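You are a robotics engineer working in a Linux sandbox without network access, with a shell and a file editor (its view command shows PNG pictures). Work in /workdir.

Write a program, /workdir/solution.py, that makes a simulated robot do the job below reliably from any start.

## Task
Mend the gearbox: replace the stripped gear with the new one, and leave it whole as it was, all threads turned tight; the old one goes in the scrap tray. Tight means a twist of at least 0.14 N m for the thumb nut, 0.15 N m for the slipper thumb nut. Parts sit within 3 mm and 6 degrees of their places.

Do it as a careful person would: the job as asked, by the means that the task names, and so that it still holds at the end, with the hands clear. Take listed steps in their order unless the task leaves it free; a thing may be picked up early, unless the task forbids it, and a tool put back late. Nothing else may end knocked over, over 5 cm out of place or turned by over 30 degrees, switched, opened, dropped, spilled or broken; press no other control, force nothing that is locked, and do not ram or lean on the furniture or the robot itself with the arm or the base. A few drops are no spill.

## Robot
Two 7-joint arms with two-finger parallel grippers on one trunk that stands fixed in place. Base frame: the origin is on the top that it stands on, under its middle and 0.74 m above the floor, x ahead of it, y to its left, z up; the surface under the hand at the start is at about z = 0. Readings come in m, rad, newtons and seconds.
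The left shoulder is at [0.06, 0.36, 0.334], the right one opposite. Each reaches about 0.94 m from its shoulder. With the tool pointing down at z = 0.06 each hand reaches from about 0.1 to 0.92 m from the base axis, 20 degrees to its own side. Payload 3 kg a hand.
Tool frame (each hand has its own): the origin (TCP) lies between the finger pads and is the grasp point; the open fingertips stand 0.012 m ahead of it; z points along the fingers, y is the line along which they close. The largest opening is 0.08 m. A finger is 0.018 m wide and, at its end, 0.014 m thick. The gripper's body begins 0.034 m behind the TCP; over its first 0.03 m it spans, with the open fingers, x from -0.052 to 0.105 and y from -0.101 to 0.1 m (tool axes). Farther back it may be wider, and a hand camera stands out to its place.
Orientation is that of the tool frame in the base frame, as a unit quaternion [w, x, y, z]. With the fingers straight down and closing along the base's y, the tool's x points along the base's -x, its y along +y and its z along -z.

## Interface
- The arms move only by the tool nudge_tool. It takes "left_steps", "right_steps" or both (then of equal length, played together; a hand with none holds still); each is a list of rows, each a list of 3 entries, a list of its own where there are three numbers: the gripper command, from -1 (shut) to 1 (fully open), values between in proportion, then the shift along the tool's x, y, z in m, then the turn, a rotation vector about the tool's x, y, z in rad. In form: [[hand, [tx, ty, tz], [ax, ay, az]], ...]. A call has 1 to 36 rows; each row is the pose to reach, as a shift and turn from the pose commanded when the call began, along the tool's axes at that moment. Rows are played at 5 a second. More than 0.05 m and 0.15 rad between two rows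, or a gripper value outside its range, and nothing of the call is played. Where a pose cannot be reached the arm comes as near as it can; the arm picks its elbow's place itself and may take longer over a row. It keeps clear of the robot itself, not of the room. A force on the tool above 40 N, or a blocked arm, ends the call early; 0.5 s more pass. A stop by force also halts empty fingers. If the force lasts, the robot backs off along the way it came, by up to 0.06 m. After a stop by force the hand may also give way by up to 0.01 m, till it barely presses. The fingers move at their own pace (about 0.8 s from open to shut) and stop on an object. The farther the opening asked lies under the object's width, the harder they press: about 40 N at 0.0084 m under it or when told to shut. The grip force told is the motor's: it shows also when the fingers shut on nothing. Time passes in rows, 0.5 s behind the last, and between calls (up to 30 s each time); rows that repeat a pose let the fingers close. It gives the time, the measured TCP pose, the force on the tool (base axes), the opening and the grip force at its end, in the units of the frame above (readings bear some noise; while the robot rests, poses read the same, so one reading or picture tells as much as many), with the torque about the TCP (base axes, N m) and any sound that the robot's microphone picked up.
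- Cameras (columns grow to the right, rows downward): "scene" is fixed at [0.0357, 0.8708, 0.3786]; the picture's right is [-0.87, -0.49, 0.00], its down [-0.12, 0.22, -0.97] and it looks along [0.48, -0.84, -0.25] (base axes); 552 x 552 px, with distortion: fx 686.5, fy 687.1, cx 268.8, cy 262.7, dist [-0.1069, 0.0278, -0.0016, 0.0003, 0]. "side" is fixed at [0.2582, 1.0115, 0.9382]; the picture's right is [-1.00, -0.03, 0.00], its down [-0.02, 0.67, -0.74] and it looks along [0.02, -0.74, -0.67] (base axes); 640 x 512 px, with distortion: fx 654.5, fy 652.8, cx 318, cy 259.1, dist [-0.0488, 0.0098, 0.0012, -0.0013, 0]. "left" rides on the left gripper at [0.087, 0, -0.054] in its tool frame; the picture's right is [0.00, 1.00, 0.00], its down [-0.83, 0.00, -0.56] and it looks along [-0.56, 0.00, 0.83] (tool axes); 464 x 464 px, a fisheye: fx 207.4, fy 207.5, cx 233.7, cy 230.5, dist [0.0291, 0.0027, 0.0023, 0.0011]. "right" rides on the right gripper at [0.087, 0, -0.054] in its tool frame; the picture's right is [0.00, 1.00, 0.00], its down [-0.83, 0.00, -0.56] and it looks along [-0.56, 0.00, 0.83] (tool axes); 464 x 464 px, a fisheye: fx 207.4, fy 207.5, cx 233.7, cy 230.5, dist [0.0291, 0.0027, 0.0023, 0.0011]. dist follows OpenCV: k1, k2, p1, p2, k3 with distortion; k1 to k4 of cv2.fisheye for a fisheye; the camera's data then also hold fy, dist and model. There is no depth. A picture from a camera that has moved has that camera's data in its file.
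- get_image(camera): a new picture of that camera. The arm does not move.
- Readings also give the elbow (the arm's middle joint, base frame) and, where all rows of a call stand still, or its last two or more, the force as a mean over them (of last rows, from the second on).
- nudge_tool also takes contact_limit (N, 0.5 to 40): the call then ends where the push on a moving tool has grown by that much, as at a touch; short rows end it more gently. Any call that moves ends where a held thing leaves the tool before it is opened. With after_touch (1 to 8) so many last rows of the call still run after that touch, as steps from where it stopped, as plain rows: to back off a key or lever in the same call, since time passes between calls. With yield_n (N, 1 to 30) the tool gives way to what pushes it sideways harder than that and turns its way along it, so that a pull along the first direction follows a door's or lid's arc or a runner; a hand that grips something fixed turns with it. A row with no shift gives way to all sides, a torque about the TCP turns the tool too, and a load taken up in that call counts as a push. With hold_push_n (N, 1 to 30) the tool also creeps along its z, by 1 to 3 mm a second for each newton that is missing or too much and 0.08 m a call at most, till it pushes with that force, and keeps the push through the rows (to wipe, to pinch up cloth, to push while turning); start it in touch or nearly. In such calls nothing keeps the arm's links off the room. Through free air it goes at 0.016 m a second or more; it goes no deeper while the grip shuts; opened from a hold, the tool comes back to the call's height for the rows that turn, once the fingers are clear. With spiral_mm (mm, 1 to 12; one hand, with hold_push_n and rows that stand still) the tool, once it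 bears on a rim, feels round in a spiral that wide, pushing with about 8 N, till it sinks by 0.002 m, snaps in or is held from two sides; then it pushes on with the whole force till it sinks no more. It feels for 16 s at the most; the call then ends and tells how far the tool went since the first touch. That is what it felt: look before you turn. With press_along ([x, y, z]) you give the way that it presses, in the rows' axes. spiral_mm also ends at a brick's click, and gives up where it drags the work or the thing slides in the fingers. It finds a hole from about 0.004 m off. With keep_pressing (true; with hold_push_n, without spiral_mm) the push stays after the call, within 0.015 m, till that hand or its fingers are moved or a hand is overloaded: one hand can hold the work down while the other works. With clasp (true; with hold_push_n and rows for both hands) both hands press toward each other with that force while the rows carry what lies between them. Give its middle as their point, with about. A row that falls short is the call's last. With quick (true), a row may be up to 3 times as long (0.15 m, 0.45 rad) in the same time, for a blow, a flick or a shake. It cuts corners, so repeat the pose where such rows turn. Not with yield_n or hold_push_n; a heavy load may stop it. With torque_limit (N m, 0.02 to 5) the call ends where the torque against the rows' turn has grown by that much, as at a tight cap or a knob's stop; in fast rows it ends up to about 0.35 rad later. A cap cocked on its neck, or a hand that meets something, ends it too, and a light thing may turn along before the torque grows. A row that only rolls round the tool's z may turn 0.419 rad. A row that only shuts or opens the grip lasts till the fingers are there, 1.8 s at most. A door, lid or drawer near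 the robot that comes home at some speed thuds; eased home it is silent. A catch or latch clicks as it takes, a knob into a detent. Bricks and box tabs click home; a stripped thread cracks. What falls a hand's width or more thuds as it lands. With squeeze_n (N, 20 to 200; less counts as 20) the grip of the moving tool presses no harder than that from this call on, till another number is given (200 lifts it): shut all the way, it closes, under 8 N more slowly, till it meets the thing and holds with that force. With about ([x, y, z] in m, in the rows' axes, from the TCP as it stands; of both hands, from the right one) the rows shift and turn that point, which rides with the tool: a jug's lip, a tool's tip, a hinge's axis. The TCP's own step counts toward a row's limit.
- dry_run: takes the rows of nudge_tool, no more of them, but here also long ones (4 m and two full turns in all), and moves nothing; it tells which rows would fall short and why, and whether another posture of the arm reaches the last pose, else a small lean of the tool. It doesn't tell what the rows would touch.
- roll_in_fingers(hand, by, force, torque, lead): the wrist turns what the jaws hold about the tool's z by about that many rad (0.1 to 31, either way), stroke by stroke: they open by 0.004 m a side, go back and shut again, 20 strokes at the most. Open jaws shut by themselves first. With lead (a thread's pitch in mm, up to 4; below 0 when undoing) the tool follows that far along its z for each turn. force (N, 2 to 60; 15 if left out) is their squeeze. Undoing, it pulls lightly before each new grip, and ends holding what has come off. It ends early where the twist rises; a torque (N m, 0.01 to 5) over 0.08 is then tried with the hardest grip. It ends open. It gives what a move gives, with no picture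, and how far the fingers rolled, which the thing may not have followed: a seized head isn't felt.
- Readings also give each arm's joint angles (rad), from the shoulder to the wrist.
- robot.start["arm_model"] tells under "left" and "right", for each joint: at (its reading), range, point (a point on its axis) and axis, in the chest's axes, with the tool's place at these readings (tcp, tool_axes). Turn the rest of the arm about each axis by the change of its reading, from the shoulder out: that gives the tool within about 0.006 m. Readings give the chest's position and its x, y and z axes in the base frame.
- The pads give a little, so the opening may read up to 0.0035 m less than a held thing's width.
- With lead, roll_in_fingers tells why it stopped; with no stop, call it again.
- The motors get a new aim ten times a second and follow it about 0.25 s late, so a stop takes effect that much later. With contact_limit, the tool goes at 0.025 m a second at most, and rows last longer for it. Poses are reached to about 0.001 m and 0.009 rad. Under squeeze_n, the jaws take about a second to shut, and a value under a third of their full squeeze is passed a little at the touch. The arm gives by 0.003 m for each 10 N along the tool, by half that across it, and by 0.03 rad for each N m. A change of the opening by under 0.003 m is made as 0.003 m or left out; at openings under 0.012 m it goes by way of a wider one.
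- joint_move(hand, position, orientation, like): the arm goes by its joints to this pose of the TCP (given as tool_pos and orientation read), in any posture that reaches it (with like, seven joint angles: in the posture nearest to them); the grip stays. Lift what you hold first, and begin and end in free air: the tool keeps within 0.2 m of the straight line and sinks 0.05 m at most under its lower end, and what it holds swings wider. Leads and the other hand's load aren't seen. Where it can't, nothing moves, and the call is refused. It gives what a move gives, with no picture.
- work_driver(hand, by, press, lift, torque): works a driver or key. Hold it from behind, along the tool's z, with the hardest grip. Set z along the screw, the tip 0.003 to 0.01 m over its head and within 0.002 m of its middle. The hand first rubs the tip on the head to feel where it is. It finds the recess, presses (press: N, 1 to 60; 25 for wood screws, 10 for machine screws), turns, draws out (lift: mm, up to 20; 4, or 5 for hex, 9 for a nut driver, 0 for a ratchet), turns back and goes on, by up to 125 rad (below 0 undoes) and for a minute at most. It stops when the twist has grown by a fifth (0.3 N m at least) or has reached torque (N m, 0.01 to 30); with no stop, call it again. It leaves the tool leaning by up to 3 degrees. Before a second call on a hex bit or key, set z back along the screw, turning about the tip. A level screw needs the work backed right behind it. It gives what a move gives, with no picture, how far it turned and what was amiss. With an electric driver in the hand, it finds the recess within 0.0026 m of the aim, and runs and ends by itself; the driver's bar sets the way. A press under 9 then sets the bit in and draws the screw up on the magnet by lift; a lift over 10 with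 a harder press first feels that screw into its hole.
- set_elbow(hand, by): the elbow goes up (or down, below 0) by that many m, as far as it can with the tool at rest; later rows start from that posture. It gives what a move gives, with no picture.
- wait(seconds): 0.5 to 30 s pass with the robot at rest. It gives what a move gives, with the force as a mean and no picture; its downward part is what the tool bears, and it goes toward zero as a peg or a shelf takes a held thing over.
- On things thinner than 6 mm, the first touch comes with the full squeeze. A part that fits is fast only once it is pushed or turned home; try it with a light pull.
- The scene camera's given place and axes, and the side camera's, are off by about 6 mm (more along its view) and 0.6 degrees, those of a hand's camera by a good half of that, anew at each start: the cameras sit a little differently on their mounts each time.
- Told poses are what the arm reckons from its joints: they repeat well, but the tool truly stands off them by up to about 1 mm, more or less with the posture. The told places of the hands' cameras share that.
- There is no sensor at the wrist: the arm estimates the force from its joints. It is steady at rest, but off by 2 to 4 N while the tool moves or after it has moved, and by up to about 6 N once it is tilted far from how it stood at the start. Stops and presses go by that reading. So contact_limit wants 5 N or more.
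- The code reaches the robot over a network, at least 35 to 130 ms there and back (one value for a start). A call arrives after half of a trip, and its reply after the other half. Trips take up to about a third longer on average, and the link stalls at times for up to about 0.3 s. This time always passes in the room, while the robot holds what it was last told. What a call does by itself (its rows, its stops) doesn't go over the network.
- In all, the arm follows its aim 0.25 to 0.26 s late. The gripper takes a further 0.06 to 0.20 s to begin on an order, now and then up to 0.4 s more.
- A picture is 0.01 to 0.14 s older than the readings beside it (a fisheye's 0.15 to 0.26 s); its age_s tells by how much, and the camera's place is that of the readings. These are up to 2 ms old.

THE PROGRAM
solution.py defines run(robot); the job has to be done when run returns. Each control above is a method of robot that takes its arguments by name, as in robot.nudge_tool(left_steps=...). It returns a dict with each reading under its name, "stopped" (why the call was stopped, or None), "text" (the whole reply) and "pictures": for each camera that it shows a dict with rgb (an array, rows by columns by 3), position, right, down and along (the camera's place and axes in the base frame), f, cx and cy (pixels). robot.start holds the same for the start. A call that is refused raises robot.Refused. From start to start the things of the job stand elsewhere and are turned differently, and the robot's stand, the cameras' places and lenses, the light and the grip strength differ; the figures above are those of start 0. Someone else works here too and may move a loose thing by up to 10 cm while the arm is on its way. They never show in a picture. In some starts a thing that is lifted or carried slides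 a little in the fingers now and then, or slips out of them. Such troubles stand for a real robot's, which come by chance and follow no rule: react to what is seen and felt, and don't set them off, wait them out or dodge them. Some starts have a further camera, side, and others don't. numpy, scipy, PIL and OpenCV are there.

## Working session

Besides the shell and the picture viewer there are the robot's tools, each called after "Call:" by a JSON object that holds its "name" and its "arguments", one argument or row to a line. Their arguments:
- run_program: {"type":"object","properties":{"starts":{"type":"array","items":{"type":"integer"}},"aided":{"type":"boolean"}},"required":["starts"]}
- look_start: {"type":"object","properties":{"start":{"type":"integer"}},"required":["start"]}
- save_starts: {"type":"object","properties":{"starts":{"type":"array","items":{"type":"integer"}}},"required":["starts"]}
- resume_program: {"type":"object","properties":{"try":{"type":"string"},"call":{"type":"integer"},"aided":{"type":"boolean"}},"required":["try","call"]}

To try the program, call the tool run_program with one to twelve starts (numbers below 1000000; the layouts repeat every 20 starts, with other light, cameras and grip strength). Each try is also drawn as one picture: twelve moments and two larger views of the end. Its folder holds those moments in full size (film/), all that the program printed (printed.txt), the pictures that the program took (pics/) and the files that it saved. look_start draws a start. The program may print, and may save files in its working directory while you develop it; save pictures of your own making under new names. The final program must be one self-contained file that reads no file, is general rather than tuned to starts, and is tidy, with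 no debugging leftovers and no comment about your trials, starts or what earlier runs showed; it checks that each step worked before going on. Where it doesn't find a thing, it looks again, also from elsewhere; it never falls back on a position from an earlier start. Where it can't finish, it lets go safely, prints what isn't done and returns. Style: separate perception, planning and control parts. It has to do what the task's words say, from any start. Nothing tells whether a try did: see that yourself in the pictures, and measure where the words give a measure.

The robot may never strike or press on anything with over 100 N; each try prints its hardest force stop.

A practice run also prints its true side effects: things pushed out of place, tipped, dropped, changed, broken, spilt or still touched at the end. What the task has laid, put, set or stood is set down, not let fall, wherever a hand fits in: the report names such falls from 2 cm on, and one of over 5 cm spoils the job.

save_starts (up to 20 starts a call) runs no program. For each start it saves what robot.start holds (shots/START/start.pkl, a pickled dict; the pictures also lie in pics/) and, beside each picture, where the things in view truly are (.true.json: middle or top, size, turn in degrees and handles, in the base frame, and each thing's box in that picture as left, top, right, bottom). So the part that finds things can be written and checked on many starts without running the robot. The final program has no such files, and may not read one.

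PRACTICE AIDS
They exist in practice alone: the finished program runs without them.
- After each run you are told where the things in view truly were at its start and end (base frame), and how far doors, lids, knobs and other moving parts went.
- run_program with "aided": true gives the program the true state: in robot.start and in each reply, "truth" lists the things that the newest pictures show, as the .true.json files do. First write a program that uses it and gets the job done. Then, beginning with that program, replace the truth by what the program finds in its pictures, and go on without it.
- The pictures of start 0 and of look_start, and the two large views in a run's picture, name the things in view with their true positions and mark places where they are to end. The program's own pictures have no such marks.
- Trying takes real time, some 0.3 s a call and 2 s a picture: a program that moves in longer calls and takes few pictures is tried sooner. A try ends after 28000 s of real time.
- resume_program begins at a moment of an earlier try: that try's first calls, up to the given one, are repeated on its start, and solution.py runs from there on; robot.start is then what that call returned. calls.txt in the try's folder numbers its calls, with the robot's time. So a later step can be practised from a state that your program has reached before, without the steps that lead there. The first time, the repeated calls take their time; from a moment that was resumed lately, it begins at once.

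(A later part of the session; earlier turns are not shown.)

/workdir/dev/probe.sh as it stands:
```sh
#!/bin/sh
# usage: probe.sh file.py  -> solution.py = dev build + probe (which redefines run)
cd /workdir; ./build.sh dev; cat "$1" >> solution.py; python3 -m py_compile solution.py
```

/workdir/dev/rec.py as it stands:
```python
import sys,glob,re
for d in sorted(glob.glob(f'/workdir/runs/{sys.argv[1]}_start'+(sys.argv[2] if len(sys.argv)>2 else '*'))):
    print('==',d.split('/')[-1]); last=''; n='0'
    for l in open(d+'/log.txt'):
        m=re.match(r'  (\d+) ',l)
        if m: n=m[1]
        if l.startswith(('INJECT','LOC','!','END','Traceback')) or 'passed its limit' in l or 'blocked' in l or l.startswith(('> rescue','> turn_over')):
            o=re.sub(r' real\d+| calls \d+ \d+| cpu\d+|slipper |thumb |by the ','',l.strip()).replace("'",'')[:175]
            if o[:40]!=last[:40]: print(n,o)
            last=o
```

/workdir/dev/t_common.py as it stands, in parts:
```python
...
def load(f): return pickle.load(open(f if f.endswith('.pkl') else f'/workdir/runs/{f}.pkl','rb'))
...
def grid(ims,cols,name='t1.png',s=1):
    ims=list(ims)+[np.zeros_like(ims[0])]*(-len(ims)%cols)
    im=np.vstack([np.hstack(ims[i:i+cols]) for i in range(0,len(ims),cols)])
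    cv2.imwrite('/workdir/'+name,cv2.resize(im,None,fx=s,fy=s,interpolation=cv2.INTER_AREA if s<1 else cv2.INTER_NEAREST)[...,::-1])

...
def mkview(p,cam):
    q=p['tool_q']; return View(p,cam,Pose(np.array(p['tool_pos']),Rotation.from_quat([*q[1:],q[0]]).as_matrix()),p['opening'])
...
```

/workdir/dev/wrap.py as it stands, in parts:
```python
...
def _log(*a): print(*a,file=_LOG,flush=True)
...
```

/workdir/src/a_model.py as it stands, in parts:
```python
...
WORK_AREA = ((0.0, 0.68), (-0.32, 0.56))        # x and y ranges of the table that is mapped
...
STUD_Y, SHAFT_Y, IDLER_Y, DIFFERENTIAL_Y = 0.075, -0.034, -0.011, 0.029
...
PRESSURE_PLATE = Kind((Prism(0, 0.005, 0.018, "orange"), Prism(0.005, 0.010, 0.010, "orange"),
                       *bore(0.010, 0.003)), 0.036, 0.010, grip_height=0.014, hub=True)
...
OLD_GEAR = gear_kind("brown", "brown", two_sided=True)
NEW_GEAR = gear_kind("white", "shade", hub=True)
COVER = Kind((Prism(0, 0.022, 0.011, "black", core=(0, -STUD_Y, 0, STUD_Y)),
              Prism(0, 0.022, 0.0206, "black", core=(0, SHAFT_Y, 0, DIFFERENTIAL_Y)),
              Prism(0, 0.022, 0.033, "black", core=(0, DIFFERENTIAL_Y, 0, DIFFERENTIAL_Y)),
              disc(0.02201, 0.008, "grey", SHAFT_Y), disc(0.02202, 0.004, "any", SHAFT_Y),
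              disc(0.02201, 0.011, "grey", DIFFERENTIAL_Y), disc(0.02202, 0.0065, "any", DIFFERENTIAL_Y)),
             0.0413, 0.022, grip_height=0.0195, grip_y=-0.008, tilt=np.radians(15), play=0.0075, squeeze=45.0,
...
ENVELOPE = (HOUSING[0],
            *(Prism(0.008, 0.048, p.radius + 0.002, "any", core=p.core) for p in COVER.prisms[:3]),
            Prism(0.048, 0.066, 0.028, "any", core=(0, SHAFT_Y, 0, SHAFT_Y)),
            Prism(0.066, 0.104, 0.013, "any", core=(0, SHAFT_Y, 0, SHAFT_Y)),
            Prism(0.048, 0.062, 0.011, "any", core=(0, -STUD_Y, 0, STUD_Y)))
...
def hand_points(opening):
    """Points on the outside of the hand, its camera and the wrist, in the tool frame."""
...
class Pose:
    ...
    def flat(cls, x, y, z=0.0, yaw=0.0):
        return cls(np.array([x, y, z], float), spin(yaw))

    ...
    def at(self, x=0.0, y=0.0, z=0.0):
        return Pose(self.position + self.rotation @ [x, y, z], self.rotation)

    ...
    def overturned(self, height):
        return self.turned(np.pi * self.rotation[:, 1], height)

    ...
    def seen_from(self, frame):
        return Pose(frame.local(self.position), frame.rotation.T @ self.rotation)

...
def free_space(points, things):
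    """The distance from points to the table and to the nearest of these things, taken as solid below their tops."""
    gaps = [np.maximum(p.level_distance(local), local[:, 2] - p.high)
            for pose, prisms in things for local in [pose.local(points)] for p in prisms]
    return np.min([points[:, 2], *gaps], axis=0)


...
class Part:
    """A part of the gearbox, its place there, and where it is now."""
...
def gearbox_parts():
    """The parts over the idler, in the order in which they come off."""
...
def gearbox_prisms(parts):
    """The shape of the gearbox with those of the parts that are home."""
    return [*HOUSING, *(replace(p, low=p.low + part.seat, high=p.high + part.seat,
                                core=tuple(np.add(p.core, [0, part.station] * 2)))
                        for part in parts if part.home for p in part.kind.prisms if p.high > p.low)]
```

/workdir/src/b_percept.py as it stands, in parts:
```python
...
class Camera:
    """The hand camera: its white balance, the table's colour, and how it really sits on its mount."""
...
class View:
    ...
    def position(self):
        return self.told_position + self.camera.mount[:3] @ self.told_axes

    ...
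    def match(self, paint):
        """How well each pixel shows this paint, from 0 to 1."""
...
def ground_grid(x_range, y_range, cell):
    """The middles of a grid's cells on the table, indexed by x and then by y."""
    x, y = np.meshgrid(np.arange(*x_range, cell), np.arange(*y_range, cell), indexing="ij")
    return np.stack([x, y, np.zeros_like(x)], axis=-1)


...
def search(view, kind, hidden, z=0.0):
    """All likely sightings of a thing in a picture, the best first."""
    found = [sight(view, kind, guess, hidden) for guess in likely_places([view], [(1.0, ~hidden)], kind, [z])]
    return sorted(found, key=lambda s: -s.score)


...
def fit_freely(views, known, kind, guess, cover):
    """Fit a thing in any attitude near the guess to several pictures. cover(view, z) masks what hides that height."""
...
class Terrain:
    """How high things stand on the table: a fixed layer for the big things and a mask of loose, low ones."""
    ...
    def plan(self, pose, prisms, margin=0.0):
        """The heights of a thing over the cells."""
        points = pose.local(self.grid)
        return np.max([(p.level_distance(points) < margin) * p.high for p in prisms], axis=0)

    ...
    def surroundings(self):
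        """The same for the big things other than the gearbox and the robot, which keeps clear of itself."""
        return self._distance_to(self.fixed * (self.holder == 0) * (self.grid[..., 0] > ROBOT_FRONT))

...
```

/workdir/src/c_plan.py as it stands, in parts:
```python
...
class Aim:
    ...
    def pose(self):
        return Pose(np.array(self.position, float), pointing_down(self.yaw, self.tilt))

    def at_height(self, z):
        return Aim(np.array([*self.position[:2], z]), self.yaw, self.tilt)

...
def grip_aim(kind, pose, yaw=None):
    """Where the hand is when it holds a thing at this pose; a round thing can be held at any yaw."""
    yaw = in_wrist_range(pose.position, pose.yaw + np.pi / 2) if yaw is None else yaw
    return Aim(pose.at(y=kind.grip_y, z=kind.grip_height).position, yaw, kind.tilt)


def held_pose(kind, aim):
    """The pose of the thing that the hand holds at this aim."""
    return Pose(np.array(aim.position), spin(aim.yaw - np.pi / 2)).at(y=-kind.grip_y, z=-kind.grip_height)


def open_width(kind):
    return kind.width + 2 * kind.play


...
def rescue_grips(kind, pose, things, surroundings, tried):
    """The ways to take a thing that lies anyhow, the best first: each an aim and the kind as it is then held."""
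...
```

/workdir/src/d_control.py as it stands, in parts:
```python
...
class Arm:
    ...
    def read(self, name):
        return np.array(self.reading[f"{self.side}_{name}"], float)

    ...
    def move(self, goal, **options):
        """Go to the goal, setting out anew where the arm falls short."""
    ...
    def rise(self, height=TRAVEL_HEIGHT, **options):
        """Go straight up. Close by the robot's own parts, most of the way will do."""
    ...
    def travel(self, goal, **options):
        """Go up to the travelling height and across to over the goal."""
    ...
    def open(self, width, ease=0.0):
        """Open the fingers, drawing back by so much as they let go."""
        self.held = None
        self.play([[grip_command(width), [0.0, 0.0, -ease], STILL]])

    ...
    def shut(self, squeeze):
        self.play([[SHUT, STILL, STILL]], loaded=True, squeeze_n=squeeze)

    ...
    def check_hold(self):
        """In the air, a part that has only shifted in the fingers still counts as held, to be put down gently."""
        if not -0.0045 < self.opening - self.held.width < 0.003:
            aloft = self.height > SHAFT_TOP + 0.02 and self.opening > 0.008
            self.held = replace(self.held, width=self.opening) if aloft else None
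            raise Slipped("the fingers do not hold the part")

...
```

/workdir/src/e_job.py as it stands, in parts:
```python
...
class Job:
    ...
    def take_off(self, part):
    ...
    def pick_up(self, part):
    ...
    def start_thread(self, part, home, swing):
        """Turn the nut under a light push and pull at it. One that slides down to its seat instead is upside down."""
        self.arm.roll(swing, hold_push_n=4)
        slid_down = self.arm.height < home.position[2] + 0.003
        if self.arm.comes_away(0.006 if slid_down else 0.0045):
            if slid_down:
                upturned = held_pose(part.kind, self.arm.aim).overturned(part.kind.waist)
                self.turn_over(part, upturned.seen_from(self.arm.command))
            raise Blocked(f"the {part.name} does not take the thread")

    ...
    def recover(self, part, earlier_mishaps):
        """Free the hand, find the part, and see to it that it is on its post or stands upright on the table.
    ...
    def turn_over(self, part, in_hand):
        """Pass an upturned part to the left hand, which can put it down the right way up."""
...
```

```bash
cd /workdir && sed -i 's/slid_down = self.arm.height < home.position\[2\] + 0.003/slid_down = self.arm.height < home.position[2] + 0.002/' src/e_job.py && cat > dev/t25.py <<'EOF'
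# re-run fit_freely on the logged LOC views of hub parts
exec(open('/workdir/dev/t_common.py').read())
import re
from multiprocessing import Pool
K={'new gear':NEW_GEAR,'pressure plate':PRESSURE_PLATE}
cases=[]
for f in sorted(glob.glob('/workdir/runs/0[23]*/log.txt')):
    for l in open(f):
        m=re.match(r"LOC (new gear|pressure plate) at .* calls (\d+) (\d+) -> \('\(([-\d.,]+)\)', (\d+)\) truth (\{.*\}) cpu",l)
        if m: cases.append((f[:-8],m.group(1),int(m.group(2)),int(m.group(3)),np.array(eval(m.group(4)))/1e3,list(eval(m.group(6)))[0]))
def one(c):
    run,nm,a,b,p,t=c; fs=sorted(glob.glob(run+'/p[0-9]*.pkl')); cam=Camera(load(fs[0])); k=K[nm]
    P=[load(f) for f in fs if a<int(f[-8:-4])<=b]; cam.mount=P[0]['mount']; V=[mkview(x,cam) for x in P]
    s=fit_freely(V,[v.match('table') for v in V],k,Pose.flat(*p[:2],p[2]-k.height/2),lambda v,z:v.blind)
    return f"{run[-12:]} {nm} n{len(V)} truth {t[1]} seen {np.degrees(s.pose.lean):.0f} err {1e3*(s.pose.at(z=k.height/2).position-t[0]).round(4)}"
with Pool(4) as P:
    for r in P.map(one,cases,1): print(r)
EOF
python3 dev/t25.py
cat > dev/p9.py <<'EOF'

# fault injection: flipped nuts / gear, cover dropped beside the shaft
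_PLAN={}
def _flip(J,part):
    k=part.kind; J.take_off(part) if part.home else J.pick_up(part)
    P=held_pose(k,J.arm.aim).overturned(k.waist); _log('INJECT flip',part.name)
    J.turn_over(part,P.seen_from(J.arm.pose)); J.recover(part,0)
_tr=Job.transfer
def _t(J,part,deliver):
    key=(part.name,'off' if part.home else 'on')
    if key in _PLAN['flips']: _flip(J,part)
    if key==('gear cover','off'):
        def deliver2(p):
            if _PLAN.pop('cover',None):
                x=min((-0.085,0.085),key=lambda x:(J.terrain.loose*(J.terrain.plan(J.gearbox.at(x=x,y=-0.02),COVER.prisms,0.0)>0)).sum())
                a=grip_aim(COVER,J.gearbox.at(x=x,y=-0.02)); J.arm.travel(a); J.arm.move(a.at_height(0.085)); held=J.arm.held
                J.arm.open(0.08); J.arm.rise(); J.arm.shut(20); J.arm.held=held; _log('INJECT drop cover'); J.arm.check_hold()
            return deliver(p)
        return _tr(J,part,deliver2)
    return _tr(J,part,deliver)
Job.transfer=_t
_run2=run
def run(robot):
    rng=np.random.default_rng(int(abs(robot.start['left_tool_pos'][0])*1e4)+SEED)
    nuts=[p.name for p in gearbox_parts() if p.pitch]
    _PLAN['flips']=[(nuts[i],'on') for i in rng.permutation(3)[:2]]+[[('new gear','on')],[('pressure plate','on')]][rng.random()<0.25]
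    _PLAN['cover']=True
    _log('PLAN',_PLAN); _run2(robot)
SEED=0
EOF
dev/probe.sh dev/p9.py
```

```text
s/023_start5 new gear n3 truth 180 seen 172 err [-0.2  1.1 -0.8]
s/023_start5 new gear n4 truth 0 seen 3 err [ 0.2  0.7 -0.2]
s/024_start0 pressure plate n4 truth 180 seen 179 err [-0.4 -0.5 -0.6]
s/024_start0 pressure plate n4 truth 180 seen 179 err [ 0.8 -0.   0.1]
s/024_start0 pressure plate n3 truth 0 seen 2 err [0.5 0.6 0. ]
s/024_start2 pressure plate n3 truth 180 seen 179 err [-0.1 -0.   0.6]
s/024_start2 pressure plate n3 truth 180 seen 179 err [ 1.  -0.3 -0.1]
s/024_start2 pressure plate n3 truth 0 seen 1 err [-0.2 -0.2  1.9]
033_start132 pressure plate n4 truth 180 seen 179 err [0.9 0.2 0.2]
033_start132 pressure plate n4 truth 0 seen 1 err [ 0.6 -0.3  0.9]
033_start132 new gear n4 truth 0 seen 10 err [-1.   1.5 -0.5]
033_start132 new gear n4 truth 0 seen 7 err [ 1.   1.3 -0.4]
033_start132 new gear n4 truth 180 seen 177 err [0.1 0.2 0.1]
033_start132 new gear n4 truth 0 seen 3 err [ 0.8  0.2 -0.9]
033_start132 new gear n4 truth 0 seen 2 err [-0.2  0.4 -0.8]
033_start132 new gear n4 truth 0 seen 3 err [ 0.6  0.3 -0.7]
033_start132 new gear n4 truth 180 seen 177 err [-0.1  0.3  0.6]
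033_start132 new gear n4 truth 0 seen 3 err [ 0.4  0.3 -1.1]
033_start132 new gear n4 truth 180 seen 177 err [-0.1  0.7  0.3]
033_start133 pressure plate n4 truth 180 seen 177 err [ 0.2 -0.1 -0.8]
033_start133 pressure plate n4 truth 180 seen 174 err [0.  1.3 0. ]
033_start133 pressure plate n4 truth 0 seen 2 err [-0.2 -0.2  0.6]
```

Call:
{"name": "run_program", "arguments": {
  "starts": [126,128,130,132],
  "aided": true
}}

```text
start 126: the program ran to its end; ended at 1578 s after 884 calls; force stops 0; side effects: none; picture: runs/034_start126/film.png
truly, at the start (base frame, m): differential gear middle [0.31, 0.194, 0.034], turned -90.0 degrees; new gear middle [0.193, -0.02, 0.009], turned 63.0 degrees; gear cover middle [0.31, 0.165, 0.037], turned -90.0 degrees; slipper spur gear middle [0.31, 0.131, 0.062], turned -90.0 degrees; pressure plate middle [0.31, 0.131, 0.071], turned -90.0 degrees; slipper spring middle [0.31, 0.131, 0.083], turned -90.0 degrees; thumb nut middle [0.31, 0.24, 0.055], turned -90.0 degrees; thumb nut middle [0.31, 0.09, 0.055], turned -90.0 degrees; slipper thumb nut middle [0.31, 0.131, 0.097], turned -90.0 degrees; scrap tray top [0.313, -0.042, 0.004], turned 115.0 degrees; gearbox leaflet middle [0.581, 0.098, 0.133], turned -94.0 degrees; red lead middle [0.425, -0.194, 0.003]; orange t-shirt middle [0.601, 0.59, 0.039], its own corners (two of the hem, then the upper outer ends) [[0.682, 0.585, 0.006], [0.606, 0.567, 0.005], [0.585, 0.688, 0.005], [0.662, 0.517, 0.007]], the middle of its top edge [0.511, 0.643, 0.005], 17% lying open; scrap tray middle [0.313, -0.042, 0.011], turned 115.0 degrees; laundry tub middle [0.61, 0.6, 0.045], turned -90.0 degrees; red plug middle [0.447, -0.27, 0.006], turned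 -179.0 degrees
truly, at the end (base frame, m): differential gear middle [0.31, 0.194, 0.034], turned -90.0 degrees; new gear middle [0.31, 0.154, 0.031], turned 95.0 degrees; gear cover middle [0.31, 0.165, 0.037], turned -90.0 degrees; slipper spur gear middle [0.31, 0.131, 0.062], turned -92.0 degrees; pressure plate middle [0.31, 0.131, 0.071], turned -92.0 degrees; slipper spring middle [0.31, 0.131, 0.083], turned 121.0 degrees; thumb nut middle [0.31, 0.24, 0.055], turned 3.0 degrees; thumb nut middle [0.31, 0.09, 0.055], turned -84.0 degrees; slipper thumb nut middle [0.31, 0.131, 0.097], turned 104.0 degrees; stripped gear middle [0.313, -0.042, 0.013], turned -136.0 degrees; scrap tray top [0.313, -0.042, 0.004], turned 115.0 degrees; scrap tray middle [0.313, -0.042, 0.011], turned 115.0 degrees; black lead middle [0.335, -0.194, 0.003]; white lead middle [0.245, -0.194, 0.003]; red lead middle [0.425, -0.194, 0.003]; black plug middle [0.313, -0.27, 0.006], turned -179.0 degrees
The gearbox is mended and the stripped gear is in the scrap tray.

start 128: the program ran to its end; ended at 1262 s after 635 calls; force stops 8, the hardest at 40 N; side effects: none; picture: runs/034_start128/film.png
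truly, at the start (base frame, m): differential gear middle [0.26, 0.244, 0.034], turned -90.0 degrees; new gear middle [0.089, 0.166, 0.009], turned -137.0 degrees; gear cover middle [0.26, 0.215, 0.037], turned -90.0 degrees; slipper spur gear middle [0.26, 0.181, 0.062], turned -90.0 degrees; pressure plate middle [0.26, 0.181, 0.071], turned -90.0 degrees; slipper spring middle [0.26, 0.181, 0.083], turned -90.0 degrees; thumb nut middle [0.26, 0.29, 0.055], turned -90.0 degrees; thumb nut middle [0.26, 0.14, 0.055], turned -90.0 degrees; slipper thumb nut middle [0.26, 0.181, 0.097], turned -90.0 degrees; scrap tray top [0.239, -0.023, 0.004], turned 41.0 degrees; gearbox leaflet middle [0.502, 0.165, 0.133], turned -75.0 degrees; red lead middle [0.375, -0.144, 0.003]; orange t-shirt middle [0.551, 0.64, 0.039], its own corners (two of the hem, then the upper outer ends) [[0.631, 0.636, 0.006], [0.556, 0.617, 0.005], [0.534, 0.739, 0.005], [0.612, 0.567, 0.007]], the middle of its top edge [0.461, 0.693, 0.005], 17% lying open; red plug middle [0.397, -0.22, 0.006], turned -179.0 degrees; laundry tub middle [0.56, 0.65, 0.045], turned -90.0 degrees; red plug middle [0.353, -0.22, 0.006], turned -179.0 degrees
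truly, at the end (base frame, m): differential gear middle [0.26, 0.244, 0.034], turned -90.0 degrees; new gear middle [0.089, 0.166, 0.009], turned -137.0 degrees; gear cover middle [0.337, 0.202, 0.011], turned -104.0 degrees; inner slipper plate middle [0.331, -0.07, 0.005], turned -90.0 degrees; slipper spur gear middle [0.281, 0.38, 0.004], turned -60.0 degrees; pressure plate middle [0.361, -0.01, 0.005], turned -150.0 degrees; slipper spring middle [0.35, 0.06, 0.007], turned -180.0 degrees; thumb nut middle [0.15, 0.16, 0.007], turned 143.0 degrees; thumb nut middle [0.221, 0.07, 0.007], turned -118.0 degrees; slipper thumb nut middle [0.301, 0.05, 0.007], turned -7.0 degrees; stripped gear middle [0.26, 0.204, 0.031], turned -90.0 degrees; scrap tray top [0.239, -0.023, 0.004], turned 41.0 degrees; gearbox leaflet middle [0.502, 0.165, 0.133], turned -75.0 degrees; scrap tray middle [0.239, -0.023, 0.011], turned 41.0 degrees; black lead middle [0.285, -0.144, 0.003]; red lead middle [0.375, -0.144, 0.003]
Stopped: the gear cover could not be set upright.
Not done: take off the gear cover; put the stripped gear in the scrap tray; fit the new gear; fit the gear cover; fit the thumb nut by the slipper; fit the thumb nut by the differential; fit the inner slipper plate; fit the spur gear; fit the pressure plate; fit the slipper spring; fit the slipper thumb nut; check the result.

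start 130: the program ran to its end; ended at 1836 s after 1065 calls; force stops 0; side effects: none; picture: runs/034_start130/film.png
truly, at the start (base frame, m): differential gear middle [0.31, 0.244, 0.034], turned -90.0 degrees; new gear middle [0.199, 0.076, 0.009], turned -8.0 degrees; gear cover middle [0.31, 0.215, 0.037], turned -90.0 degrees; inner slipper plate middle [0.31, 0.181, 0.053], turned -90.0 degrees; slipper spur gear middle [0.31, 0.181, 0.062], turned -90.0 degrees; pressure plate middle [0.31, 0.181, 0.071], turned -90.0 degrees; slipper spring middle [0.31, 0.181, 0.083], turned -90.0 degrees; thumb nut middle [0.31, 0.29, 0.055], turned -90.0 degrees; thumb nut middle [0.31, 0.14, 0.055], turned -90.0 degrees; slipper thumb nut middle [0.31, 0.181, 0.097], turned -90.0 degrees; scrap tray top [0.369, -0.019, 0.004], turned 96.0 degrees; gearbox leaflet middle [0.609, 0.206, 0.133], turned -91.0 degrees; scrap tray middle [0.369, -0.019, 0.011], turned 96.0 degrees; red lead middle [0.425, -0.144, 0.003]; orange t-shirt middle [0.601, 0.64, 0.039], its own corners (two of the hem, then the upper outer ends) [[0.682, 0.635, 0.006], [0.606, 0.617, 0.005], [0.585, 0.738, 0.005], [0.662, 0.567, 0.007]], the middle of its top edge [0.511, 0.693, 0.005], 17% lying open; red plug middle [0.447, -0.22, 0.006], turned -179.0 degrees
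truly, at the end (base frame, m): differential gear middle [0.31, 0.244, 0.034], turned -90.0 degrees; new gear middle [0.31, 0.204, 0.031], turned -64.0 degrees; gear cover middle [0.31, 0.215, 0.037], turned -90.0 degrees; inner slipper plate middle [0.31, 0.181, 0.053], turned 118.0 degrees; slipper spur gear middle [0.31, 0.181, 0.062], turned -91.0 degrees; pressure plate middle [0.31, 0.181, 0.071], turned -61.0 degrees; slipper spring middle [0.311, 0.182, 0.083], turned 83.0 degrees; thumb nut middle [0.31, 0.29, 0.055], turned -33.0 degrees; thumb nut middle [0.31, 0.14, 0.055], turned -89.0 degrees; slipper thumb nut middle [0.31, 0.181, 0.097], turned 136.0 degrees; stripped gear middle [0.369, -0.019, 0.013], turned -155.0 degrees; scrap tray top [0.369, -0.019, 0.004], turned 96.0 degrees; scrap tray middle [0.369, -0.019, 0.011], turned 96.0 degrees; black lead middle [0.335, -0.144, 0.003]; red lead middle [0.425, -0.144, 0.003]; white lead middle [0.245, -0.144, 0.003]
The gearbox is mended and the stripped gear is in the scrap tray.

start 132: the program ran to its end; ended at 1770 s after 1001 calls; force stops 0; side effects: none; picture: runs/034_start132/film.png
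truly, at the start (base frame, m): differential gear middle [0.31, 0.194, 0.034], turned -90.0 degrees; new gear middle [0.234, 0.068, 0.009], turned 153.0 degrees; gear cover middle [0.31, 0.165, 0.037], turned -90.0 degrees; slipper spur gear middle [0.31, 0.131, 0.062], turned -90.0 degrees; pressure plate middle [0.31, 0.131, 0.071], turned -90.0 degrees; slipper spring middle [0.31, 0.131, 0.083], turned -90.0 degrees; thumb nut middle [0.31, 0.24, 0.055], turned -90.0 degrees; thumb nut middle [0.31, 0.09, 0.055], turned -90.0 degrees; slipper thumb nut middle [0.31, 0.131, 0.097], turned -90.0 degrees; scrap tray top [0.431, 0.205, 0.004], turned 103.0 degrees; gearbox leaflet middle [0.604, 0.115, 0.133], turned -93.0 degrees; orange t-shirt middle [0.601, 0.59, 0.039], its own corners (two of the hem, then the upper outer ends) [[0.682, 0.585, 0.006], [0.606, 0.567, 0.005], [0.585, 0.688, 0.005], [0.662, 0.517, 0.007]], the middle of its top edge [0.511, 0.643, 0.005], 17% lying open; laundry tub middle [0.61, 0.6, 0.045], turned -90.0 degrees; scrap tray middle [0.431, 0.205, 0.011], turned 103.0 degrees; red lead middle [0.425, -0.194, 0.003]; black lead middle [0.335, -0.194, 0.003]
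truly, at the end (base frame, m): differential gear middle [0.31, 0.194, 0.034], turned -90.0 degrees; new gear middle [0.31, 0.154, 0.031], turned 33.0 degrees; gear cover middle [0.31, 0.165, 0.037], turned -90.0 degrees; inner slipper plate middle [0.31, 0.131, 0.053], turned -129.0 degrees; slipper spur gear middle [0.31, 0.131, 0.062], turned -99.0 degrees; pressure plate middle [0.31, 0.131, 0.071], turned -15.0 degrees; slipper spring middle [0.31, 0.132, 0.083], turned -90.0 degrees; thumb nut middle [0.31, 0.24, 0.055], turned 52.0 degrees; thumb nut middle [0.31, 0.09, 0.055], turned -48.0 degrees; slipper thumb nut middle [0.31, 0.131, 0.097], turned 104.0 degrees; stripped gear middle [0.432, 0.205, 0.013], turned 33.0 degrees; scrap tray top [0.431, 0.205, 0.004], turned 103.0 degrees; scrap tray middle [0.431, 0.205, 0.011], turned 103.0 degrees; gearbox leaflet middle [0.604, 0.115, 0.133], turned -93.0 degrees
The gearbox is mended and the stripped gear is in the scrap tray.
```

```bash
cd /workdir; for s in 126 130 132; do grep PLAN runs/034_start$s/log.txt; python3 dev/rec.py 034 $s | cut -c1-170; done
```

```text
PLAN {'flips': [('slipper thumb nut', 'on'), ('thumb nut by the differential', 'on'), ('new gear', 'on')], 'cover': True}
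== 034_start126
221 INJECT drop cover
240 LOC gear cover at (395.5,137.1) -> ((395.8,145.7,11.9), 1) truth {((0.396, 0.146, 0.011), 0)}
240 > rescue gear cover t415
274 LOC gear cover at (150.0,130.0) -> ((149.7,128.0,11.6), 1) truth {((0.15, 0.129, 0.011), 0)}
316 INJECT flip new gear
316 > turn_over new gear t560
358 LOC new gear at (230.0,-80.0) -> ((229.9,-80.8,9.2), 176) truth {((0.23, -0.08, 0.009), 180)}
358 > rescue new gear t618
365 > turn_over new gear t651
409 LOC new gear at (200.0,-20.0) -> ((200.1,-19.2,9.1), 3) truth {((0.2, -0.019, 0.009), 0)}
509 INJECT flip nut differential
509 > turn_over nut differential t936
551 LOC nut differential at (200.0,-20.0) -> ((200.1,-19.9,7.3), 2) truth {((0.31, 0.09, 0.055), 0), ((0.2, -0.019, 0.007), 180)}
567 > turn_over nut differential t1028
595 !  screw_down nut differential Blocked the nut differential does not take the thread
595 !  fit nut differential Blocked the nut differential does not take the thread
611 LOC nut differential at (220.0,-30.0) -> ((219.5,-30.4,7.2), 1) truth {((0.22, -0.03, 0.007), 0), ((0.31, 0.09, 0.055), 0)}
730 INJECT flip nut
730 > turn_over nut t1310
772 LOC nut at (220.0,10.0) -> ((219.5,9.8,7.5), 2) truth {((0.22, 0.01, 0.007), 180)}
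788 > turn_over nut t1402
815 !  screw_down nut Blocked the nut does not take the thread
815 !  fit nut Blocked the nut does not take the thread
831 LOC nut at (220.0,10.0) -> ((220.6,10.1,7.3), 2) truth {((0.221, 0.01, 0.007), 0)}
884 END t1578
PLAN {'flips': [('slipper thumb nut', 'on'), ('thumb nut by the slipper', 'on'), ('new gear', 'on')], 'cover': True}
== 034_start130
220 INJECT drop cover
237 LOC gear cover at (225.7,187.1) -> ((222.6,190.8,12.6), 3) truth {((0.222, 0.191, 0.011), 0)}
237 > rescue gear cover t405
277 LOC gear cover at (320.0,390.0) -> ((320.8,388.8,11.1), 0) truth {((0.321, 0.389, 0.011), 0)}
279 !  pick_up gear cover Blocked the place is out of the right hands reach
295 LOC gear cover at (320.8,388.8) -> ((320.8,388.6,11.2), 0) truth {((0.321, 0.389, 0.011), 0)}
297 !  pick_up gear cover Blocked the place is out of the right hands reach
313 LOC gear cover at (320.8,388.6) -> ((320.7,388.6,11.2), 0) truth {((0.321, 0.389, 0.011), 0)}
313 > rescue gear cover t552
349 LOC gear cover at (480.0,-60.0) -> ((481.1,-60.9,12.3), 2) truth {((0.481, -0.06, 0.011), 0)}
393 INJECT flip new gear
393 > turn_over new gear t711
446 LOC new gear at (180.0,-100.0) -> ((179.6,-99.5,8.9), 176) truth {((0.18, -0.099, 0.009), 180)}
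446 > rescue new gear t791
513 > turn_over new gear t836
561 LOC new gear at (400.0,140.0) -> ((399.4,140.7,9.3), 4) truth {((0.399, 0.141, 0.009), 0)}
608 INJECT flip nut slipper
608 > turn_over nut t999
652 LOC nut at (290.0,-40.0) -> ((289.6,-40.3,7.2), 1) truth {((0.289, -0.04, 0.007), 180), ((0.4, 0.24, 0.007), 0)}
668 > turn_over nut t1100
696 !  screw_down nut Blocked the nut does not take the thread
696 !  fit nut Blocked the nut does not take the thread
714 LOC nut at (280.0,-40.0) -> ((280.1,-40.8,7.2), 1) truth {((0.28, -0.04, 0.007), 0), ((0.4, 0.24, 0.007), 0)}
907 INJECT flip nut
907 > turn_over nut t1554
951 LOC nut at (250.0,30.0) -> ((249.4,29.7,7.4), 2) truth set()
967 > turn_over nut t1652
994 !  screw_down nut Blocked the nut does not take the thread
994 !  fit nut Blocked the nut does not take the thread
1012 LOC nut at (250.0,30.0) -> ((249.7,30.6,7.5), 3) truth {((0.25, 0.031, 0.007), 0)}
1065 END t1836
PLAN {'flips': [('thumb nut by the differential', 'on'), ('thumb nut by the slipper', 'on'), ('new gear', 'on')], 'cover': True}
== 034_start132
203 INJECT drop cover
220 LOC gear cover at (225.2,137.7) -> ((226.1,145.3,20.6), 11) truth {((0.225, 0.145, 0.02), 8)}
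220 > rescue gear cover t400
227 !  rescue gear cover Slipped the gear cover did not come along
245 LOC gear cover at (225.7,152.2) -> ((226.0,145.4,20.4), 10) truth {((0.225, 0.145, 0.02), 8)}
245 > rescue gear cover t454
259 259 t504.5 r 7 (123.4,116.2,34.9) y89 F [-1.9, -1.4, -1.7] Tz -0.04 j0.0 op 41.7 g 49.5 c STOP row 7 : the arm was blocked (forearm on the robots body) {the right for
277 LOC gear cover at (120.0,150.0) -> ((122.7,149.2,11.7), 1) truth {((0.123, 0.149, 0.011), 0)}
319 INJECT flip new gear
319 > turn_over new gear t599
362 LOC new gear at (200.0,20.0) -> ((200.8,19.9,8.9), 177) truth {((0.201, 0.02, 0.009), 180)}
362 > rescue new gear t660
369 > turn_over new gear t692
413 LOC new gear at (350.0,-50.0) -> ((350.0,-50.2,9.2), 3) truth {((0.35, -0.051, 0.009), 0)}
456 INJECT flip nut slipper
456 > turn_over nut t838
498 LOC nut at (200.0,10.0) -> ((200.9,9.7,7.3), 2) truth set()
514 > turn_over nut t928
542 !  screw_down nut Blocked the nut does not take the thread
542 !  fit nut Blocked the nut does not take the thread
558 LOC nut at (200.0,10.0) -> ((201.4,9.2,7.4), 2) truth {((0.4, 0.34, 0.007), 0), ((0.201, 0.009, 0.007), 0)}
657 INJECT flip nut differential
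657 > turn_over nut differential t1182
700 LOC nut differential at (350.0,-60.0) -> ((351.3,-61.4,7.3), 2) truth {((0.31, 0.09, 0.055), 0), ((0.351, -0.061, 0.007), 180)}
716 > turn_over nut differential t1276
743 !  screw_down nut differential Blocked the nut differential does not take the thread
743 !  fit nut differential Blocked the nut differential does not take the thread
759 LOC nut differential at (200.0,10.0) -> ((201.1,9.6,7.4), 2) truth {((0.31, 0.09, 0.055), 0), ((0.201, 0.01, 0.007), 0)}
863 !  pick_up pressure plate Slipped the fingers do not hold the part
881 LOC pressure plate at (250.8,-10.7) -> ((206.9,-37.1,5.3), 0) truth {((0.207, -0.037, 0.005), 0)}
897 LOC pressure plate at (206.9,-37.1) -> ((207.1,-37.1,5.9), 3) truth {((0.207, -0.037, 0.005), 0)}
1001 END t1770
```

```bash
cd /workdir && python3 dev/rec.py 034 128 | cut -c1-170 | head -14; awk '/INJECT drop cover/{f=1} f' runs/034_start128/log.txt | awk '/^> rescue/{n=7} n>0{print; n--}' | cut -c1-170 | head -42; python3 - <<'EOF'
exec(open('/workdir/dev/t_common.py').read())
import os,re
L=open('/workdir/runs/034_start128/log.txt').read()
a,b=map(int,re.search(r'LOC gear cover .* calls (\d+) (\d+)',L).groups())
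fs=[f for f in sorted(glob.glob('/workdir/runs/034_start128/p0*.pkl')) if a<int(f[-8:-4])<=b]
grid([load(f)['rgb'] for f in fs[:4]],4)
EOF
```

```text
== 034_start128
223 INJECT drop cover
244 LOC gear cover at (345.2,188.0) -> ((340.2,196.5,12.3), 2) truth {((0.341, 0.196, 0.011), 0)}
244 > rescue gear cover t412
251 251 t452.2 r 15 (328.8,155.5,35.3) y75 F [-2.0, -0.5, -1.4] Tz -0.15 j0.2 op 53.6 g 0.0 c STOP row 12 : the force on the tool passed its limit at 40 N (the readings a
253 !  rescue gear cover Slipped the gear cover did not come along
273 LOC gear cover at (324.3,139.6) -> ((339.2,198.5,12.3), 1) truth {((0.34, 0.198, 0.011), 0)}
289 LOC gear cover at (339.0,198.6) -> ((338.8,198.3,13.2), 2) truth {((0.34, 0.198, 0.011), 0)}
289 > rescue gear cover t510
294 294 t547.6 r 15 (327.0,156.5,36.2) y75 F [-1.1, 0.3, -3.3] Tz -0.04 j0.2 op 53.9 g 0.0 c STOP row 14 : the force on the tool passed its limit at 40 N (the readings ar
296 !  rescue gear cover Slipped the gear cover did not come along
318 LOC gear cover at (323.0,139.2) -> ((335.9,200.0,13.2), 1) truth {((0.337, 0.2, 0.011), 0)}
336 LOC gear cover at (335.8,200.1) -> ((335.9,199.9,13.8), 2) truth {((0.337, 0.2, 0.011), 0)}
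336 > rescue gear cover t611
> rescue gear cover t412 real721
  247 t442.8 r 2 (270.2,119.9,135.5) y-110 F [-1.5, 0.0, -1.2] Tz 0.0 j1.1 op 59.7 g 0.0 q  {'head pan, tilt': [0.496, 1.201]}
  248 t445.6 r 11 (270.5,119.9,135.2) y74 F [-1.7, 0.5, -1.2] Tz -0.02 j0.3 op 53.6 g 0.1 q  {'head pan, tilt': [0.496, 1.201]}
  249 t446.3 r 1 (324.1,139.8,134.8) y75 F [-2.3, 0.1, -1.3] Tz -0.13 j0.4 op 53.6 g 0.0 q  {'head pan, tilt': [0.496, 1.201]}
  250 t449.3 r 12 (324.3,140.4,79.7) y75 F [-1.3, 1.4, -1.1] Tz -0.01 j0.2 op 53.6 g 0.0 c  {'head pan, tilt': [0.496, 1.201]}
  251 t452.2 r 15 (328.8,155.5,35.3) y75 F [-2.0, -0.5, -1.4] Tz -0.15 j0.2 op 53.6 g 0.0 c STOP row 12 : the force on the tool passed its limit at 40 N (the readings are
  252 t453.5 r 1 (328.9,155.5,36.3) y75 F [-1.5, -2.2, 2.4] Tz -0.17 j0.2 op 0.0 g 29.7 s  {'head pan, tilt': [0.496, 1.201]}
> rescue gear cover t510 real934
  292 t541.8 r 5 (322.9,138.5,135.4) y75 F [-1.3, -1.8, -1.5] Tz -0.13 j0.4 op 53.9 g 0.2 q  {'head pan, tilt': [0.496, 1.201]}
  293 t544.4 r 10 (322.1,139.1,89.1) y75 F [1.1, -0.2, -1.1] Tz -0.04 j0.2 op 53.9 g 0.0 c  {'head pan, tilt': [0.496, 1.201]}
  294 t547.6 r 15 (327.0,156.5,36.2) y75 F [-1.1, 0.3, -3.3] Tz -0.04 j0.2 op 53.9 g 0.0 c STOP row 14 : the force on the tool passed its limit at 40 N (the readings are 
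  295 t549.0 r 1 (327.2,156.5,36.3) y75 F [-1.3, 0.0, -2.6] Tz -0.03 j0.2 op 0.0 g 30.6 s  {'head pan, tilt': [0.496, 1.201]}
  296 t552.0 r 12 (322.7,138.8,88.7) y75 F [-2.9, 0.3, -1.6] Tz -0.24 j0.3 op 0.0 g 31.0 c  {'head pan, tilt': [0.496, 1.201]}
!  rescue gear cover Slipped the gear cover did not come along
> rescue gear cover t611 real1128
  339 t642.5 r 5 (321.5,140.4,135.7) y77 F [-1.0, 1.0, -2.3] Tz -0.17 j0.3 op 53.9 g 0.1 q  {'head pan, tilt': [0.496, 1.201]}
  340 t645.1 r 10 (321.9,140.0,89.0) y77 F [-0.4, 0.6, -0.2] Tz -0.07 j0.3 op 53.9 g 0.0 c  {'head pan, tilt': [0.496, 1.201]}
  341 t648.3 r 14 (326.2,159.0,34.4) y77 F [-1.7, 1.1, -0.1] Tz -0.19 j0.2 op 53.9 g 0.1 c STOP row 14 : the force on the tool passed its limit at 40 N (the readings are 
  342 t650.0 r 1 (326.7,158.8,36.4) y77 F [-1.6, -1.3, 6.3] Tz -0.08 j0.2 op 0.0 g 30.3 s  {'head pan, tilt': [0.496, 1.201]}
  343 t653.0 r 12 (321.5,139.4,89.1) y77 F [-2.4, -0.4, -1.4] Tz -0.09 j0.3 op 0.0 g 29.9 c  {'head pan, tilt': [0.496, 1.201]}
!  rescue gear cover Slipped the gear cover did not come along
> rescue gear cover t709 real1312
  384 t740.8 r 5 (320.2,142.2,135.7) y76 F [-1.8, 1.6, -0.3] Tz -0.06 j0.3 op 54.8 g 0.1 q  {'head pan, tilt': [0.496, 1.201]}
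  385 t743.4 r 10 (320.7,143.0,89.5) y76 F [-2.4, 1.2, 0.9] Tz -0.2 j0.2 op 54.8 g 0.1 c  {'head pan, tilt': [0.496, 1.201]}
  386 t746.1 r 14 (324.3,158.4,45.0) y76 F [-1.6, -0.8, -1.6] Tz -0.04 j0.2 op 54.8 g 0.1 c STOP row 11 : the force on the tool passed its limit at 40 N (the readings are
  387 t747.5 r 1 (324.3,158.4,45.0) y76 F [-1.8, -0.7, -1.5] Tz -0.05 j0.2 op 0.0 g 30.5 s  {'head pan, tilt': [0.496, 1.201]}
  388 t750.0 r 10 (320.8,143.1,90.1) y76 F [-0.9, 0.1, -1.0] Tz -0.15 j0.2 op 0.0 g 30.2 c  {'head pan, tilt': [0.496, 1.201]}
!  rescue gear cover Slipped the gear cover did not come along
> rescue gear cover t809 real1511
  431 t840.8 r 5 (321.7,146.6,135.5) y76 F [-1.9, 0.2, -3.3] Tz -0.13 j0.3 op 55.1 g 0.1 q  {'head pan, tilt': [0.496, 1.201]}
  432 t843.6 r 11 (322.2,145.3,81.2) y76 F [-2.1, 0.5, -0.6] Tz -0.05 j0.2 op 55.1 g 0.1 c  {'head pan, tilt': [0.496, 1.201]}
  433 t846.1 r 15 (324.4,158.0,44.3) y76 F [-1.4, -0.3, -0.9] Tz -0.16 j0.2 op 55.1 g 0.1 c STOP row 11 : the force on the tool passed its limit at 40 N (the readings are
  434 t847.7 r 1 (324.5,158.8,44.3) y76 F [-1.3, -0.1, -0.9] Tz -0.15 j0.2 op 0.0 g 27.5 s  {'head pan, tilt': [0.496, 1.201]}
  435 t849.9 r 8 (322.2,146.5,81.2) y76 F [-3.4, -0.4, -1.3] Tz -0.05 j0.2 op 0.0 g 28.6 c  {'head pan, tilt': [0.496, 1.201]}
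!  rescue gear cover Slipped the gear cover did not come along
> rescue gear cover t908 real1723
  478 t940.7 r 5 (327.6,171.6,135.1) y76 F [-3.0, -0.2, -2.5] Tz -0.11 j0.2 op 54.5 g 0.1 q  {'head pan, tilt': [0.496, 1.201]}
  479 t943.4 r 11 (328.1,170.3,82.2) y76 F [-3.5, -0.1, -0.9] Tz -0.04 j0.2 op 54.5 g 0.0 c  {'head pan, tilt': [0.496, 1.201]}
  480 t945.1 r 15 (329.8,176.7,67.3) y76 F [-0.5, -1.4, 0.3] Tz -0.01 j0.2 op 54.5 g 0.0 c STOP row 6 : the force on the tool changed by as much as was asked {'head pan, 
  481 t946.5 r 1 (329.6,176.6,67.6) y76 F [-1.9, -0.1, -2.0] Tz -0.11 j0.2 op 0.0 g 30.1 s  {'head pan, tilt': [0.496, 1.201]}
  482 t947.9 r 4 (327.5,170.8,82.0) y76 F [-1.5, 0.3, -1.2] Tz -0.13 j0.2 op 0.0 g 30.2 c  {'head pan, tilt': [0.496, 1.201]}
!  rescue gear cover Slipped the gear cover did not come along
```

View /workdir/t1.png

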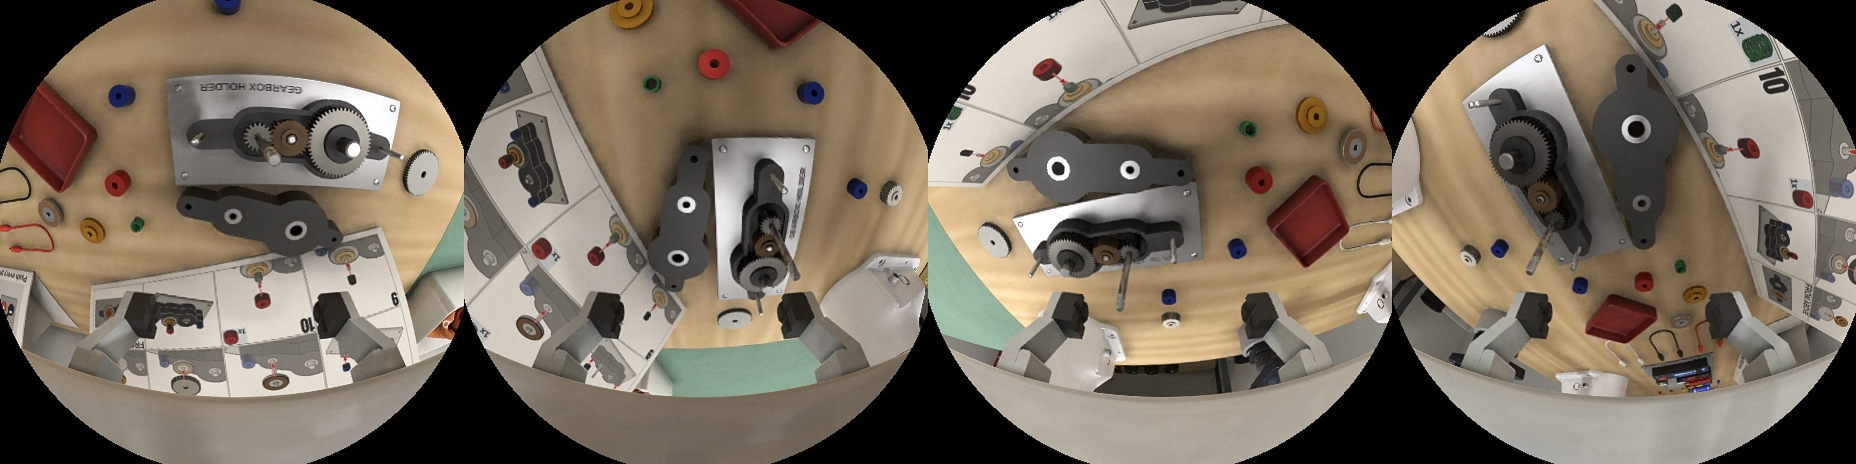

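```bash
cd /workdir && grep -H "was blocked" runs/0[23]*/log.txt | cut -c1-210; awk '/^> rescue gear cover t454/{f=1} f' runs/034_start132/log.txt | head -18 | cut -c1-200
cat > dev/t26.py <<'EOF'
exec(open('/workdir/dev/t_common.py').read())
fixed,loose=pickle.load(open('/workdir/runs/034_start128/terrain.pk','rb'))
T=Terrain.__new__(Terrain); T.grid=ground_grid(*WORK_AREA,T.CELL); gb=Pose.flat(0.26,0.215); T.holder=T.plan(gb,ENVELOPE); T.fixed,T.loose=fixed,loose
parts=gearbox_parts()
for p in parts: p.home=False
things=[(gb,gearbox_prisms(parts+[Part('o',OLD_GEAR,IDLER_Y,0.0222,0.041)]))]
pose=Pose.flat(0.341,0.196,0,np.radians(-15))
W=rescue_grips(COVER,pose,things,T.surroundings(),[])
for aim,k in W[:10]:
    pts=aim.position+hand_points(open_width(k))@aim.pose.rotation.T
    a,b=free_space(pts,things),T.surroundings()(pts)
    print('gy %.3f tilt %.0f z %.3f room things %.4f at %s  surr %.4f at %s'%(k.grip_y,np.degrees(aim.tilt),aim.position[2],a.min(),pts[a.argmin()],b.min(),pts[b.argmin()]))
EOF
python3 dev/t26.py
```

```text
runs/022_start3/log.txt:  291 t437.9 r 17 (250.8,-0.3,151.3) y-136 F [-3.0, 1.2, -3.0] Tz -0.25 op 25.6 g 45.2  STOP row 17 : the arm was blocked (hand on something outside) {'the right wrist leant on something
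runs/030_start2/log.txt:  1477 t1444.0 r 6 (389.4,350.5,20.4) y-150 F [1.9, 1.2, -0.8] Tz 0.09 op 22.7 g 44.0 c STOP row 6 : the arm was blocked {'the right forearm leant on something, up to 17 N': ''}
runs/030_start4/log.txt:  528 t593.6 r 15 (323.5,329.1,28.0) y-130 F [-0.2, 1.9, -0.4] Tz -0.1 op 36.0 g 0.0 c STOP row 14 : the arm was blocked (forearm on something outside) {'the right forearm leant on somet
runs/034_start132/log.txt:  259 t504.5 r 7 (123.4,116.2,34.9) y89 F [-1.9, -1.4, -1.7] Tz -0.04 j0.0 op 41.7 g 49.5 c STOP row 7 : the arm was blocked (forearm on the robot's body) {'the right forearm leant on 
> rescue gear cover t454 real778
  248 t487.2 r 10 (223.9,86.8,135.9) y88 F [-0.8, 2.6, -1.9] Tz 0.02 j0.8 op 55.8 g 0.1 q  
  249 t489.6 r 9 (224.4,86.7,90.9) y88 F [-0.3, -0.4, -1.6] Tz 0.06 j0.5 op 55.8 g 0.1 c  
  250 t492.9 r 14 (224.7,110.9,26.0) y88 F [0.5, -0.5, -0.5] Tz 0.05 j0.3 op 55.8 g 0.1 c  
  251 t494.4 r 1 (226.0,110.1,25.8) y88 F [1.2, -2.3, -2.7] Tz 0.12 j0.3 op 41.7 g 50.0 s  
  252 t497.7 r 14 (224.7,86.8,91.0) y88 F [0.1, -0.4, -3.1] Tz 0.04 j0.5 op 41.7 g 50.1 c  
> set_aside gear cover t498 real822
  254 t499.2 r 2 (224.7,86.7,135.3) y88 F [2.2, 0.6, -3.0] Tz 0.16 j0.8 op 41.7 g 50.1   
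  256 t501.0 r 6 (120.7,115.7,134.4) y90 F [1.1, -1.0, -1.3] Tz 0.08 j0.4 op 41.7 g 50.1   
  257 pic 
> set_down gear cover t501 real832
  258 t502.7 r 3 (119.4,116.5,55.3) y90 F [-1.7, 0.3, -1.6] Tz 0.03 j0.1 op 41.7 g 49.9   
  259 t504.5 r 7 (123.4,116.2,34.9) y89 F [-1.9, -1.4, -1.7] Tz -0.04 j0.0 op 41.7 g 49.5 c STOP row 7 : the arm was blocked (forearm on the robot's body) {'the right forearm leant on something, up to
  260 t505.8 r 1 (123.2,116.0,36.7) y89 F [-2.0, -1.6, -1.8] Tz 0.03 j0.0 op 53.7 g 0.1   {'the right forearm leant on something, up to 5 N': ''}
  261 t507.1 r 3 (123.6,115.7,135.4) y89 F [-0.6, 1.2, -1.6] Tz 0.06 j0.4 op 53.7 g 0.1   
  264 t509.6 r 8 (120.1,149.5,135.0) y-0 F [-0.5, 0.6, -1.7] Tz 0.03 j-0.0 op 79.5 g 0.0 q  
  265 pic 
  268 t512.1 r 7 (119.8,149.5,134.8) y85 F [0.2, 1.1, -3.2] Tz 0.05 j0.2 op 79.5 g 0.1 q  
gy -0.034 tilt -20 z 0.016 room things -0.0020 at [0.3049 0.1642 0.0013]  surr -0.0185 at [0.4309 0.1453 0.0555]
gy -0.034 tilt -9 z 0.016 room things -0.0020 at [0.2955 0.1833 0.0055]  surr -0.0220 at [0.4331 0.1532 0.0532]
gy -0.034 tilt 2 z 0.020 room things -0.0003 at [0.3088 0.1787 0.0077]  surr -0.0263 at [0.4351 0.1607 0.0533]
gy -0.008 tilt -20 z 0.018 room things -0.0020 at [0.2979 0.1923 0.0032]  surr -0.0288 at [0.4375 0.1697 0.0574]
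gy -0.034 tilt 13 z 0.013 room things -0.0020 at [ 0.2946  0.1801 -0.0007]  surr -0.0311 at [0.4366 0.1665 0.0412]
gy -0.034 tilt 23 z 0.013 room things -0.0020 at [ 0.3076  0.1742 -0.0017]  surr -0.0325 at [0.4379 0.1714 0.0349]
gy -0.008 tilt 2 z 0.013 room things -0.0020 at [0.3019 0.2072 0.0007]  surr -0.0340 at [0.4417 0.1856 0.0463]
gy -0.008 tilt -9 z 0.013 room things -0.0020 at [0.3024 0.2089 0.0026]  surr -0.0342 at [0.4399 0.1788 0.0502]
gy -0.008 tilt 13 z 0.013 room things -0.0020 at [ 0.3014  0.2052 -0.0007]  surr -0.0382 at [0.4465 0.2033 0.0958]
gy -0.034 tilt 34 z 0.013 room things -0.0038 at [0.2458 0.227  0.0279]  surr -0.0382 at [0.4471 0.2056 0.0742]
```

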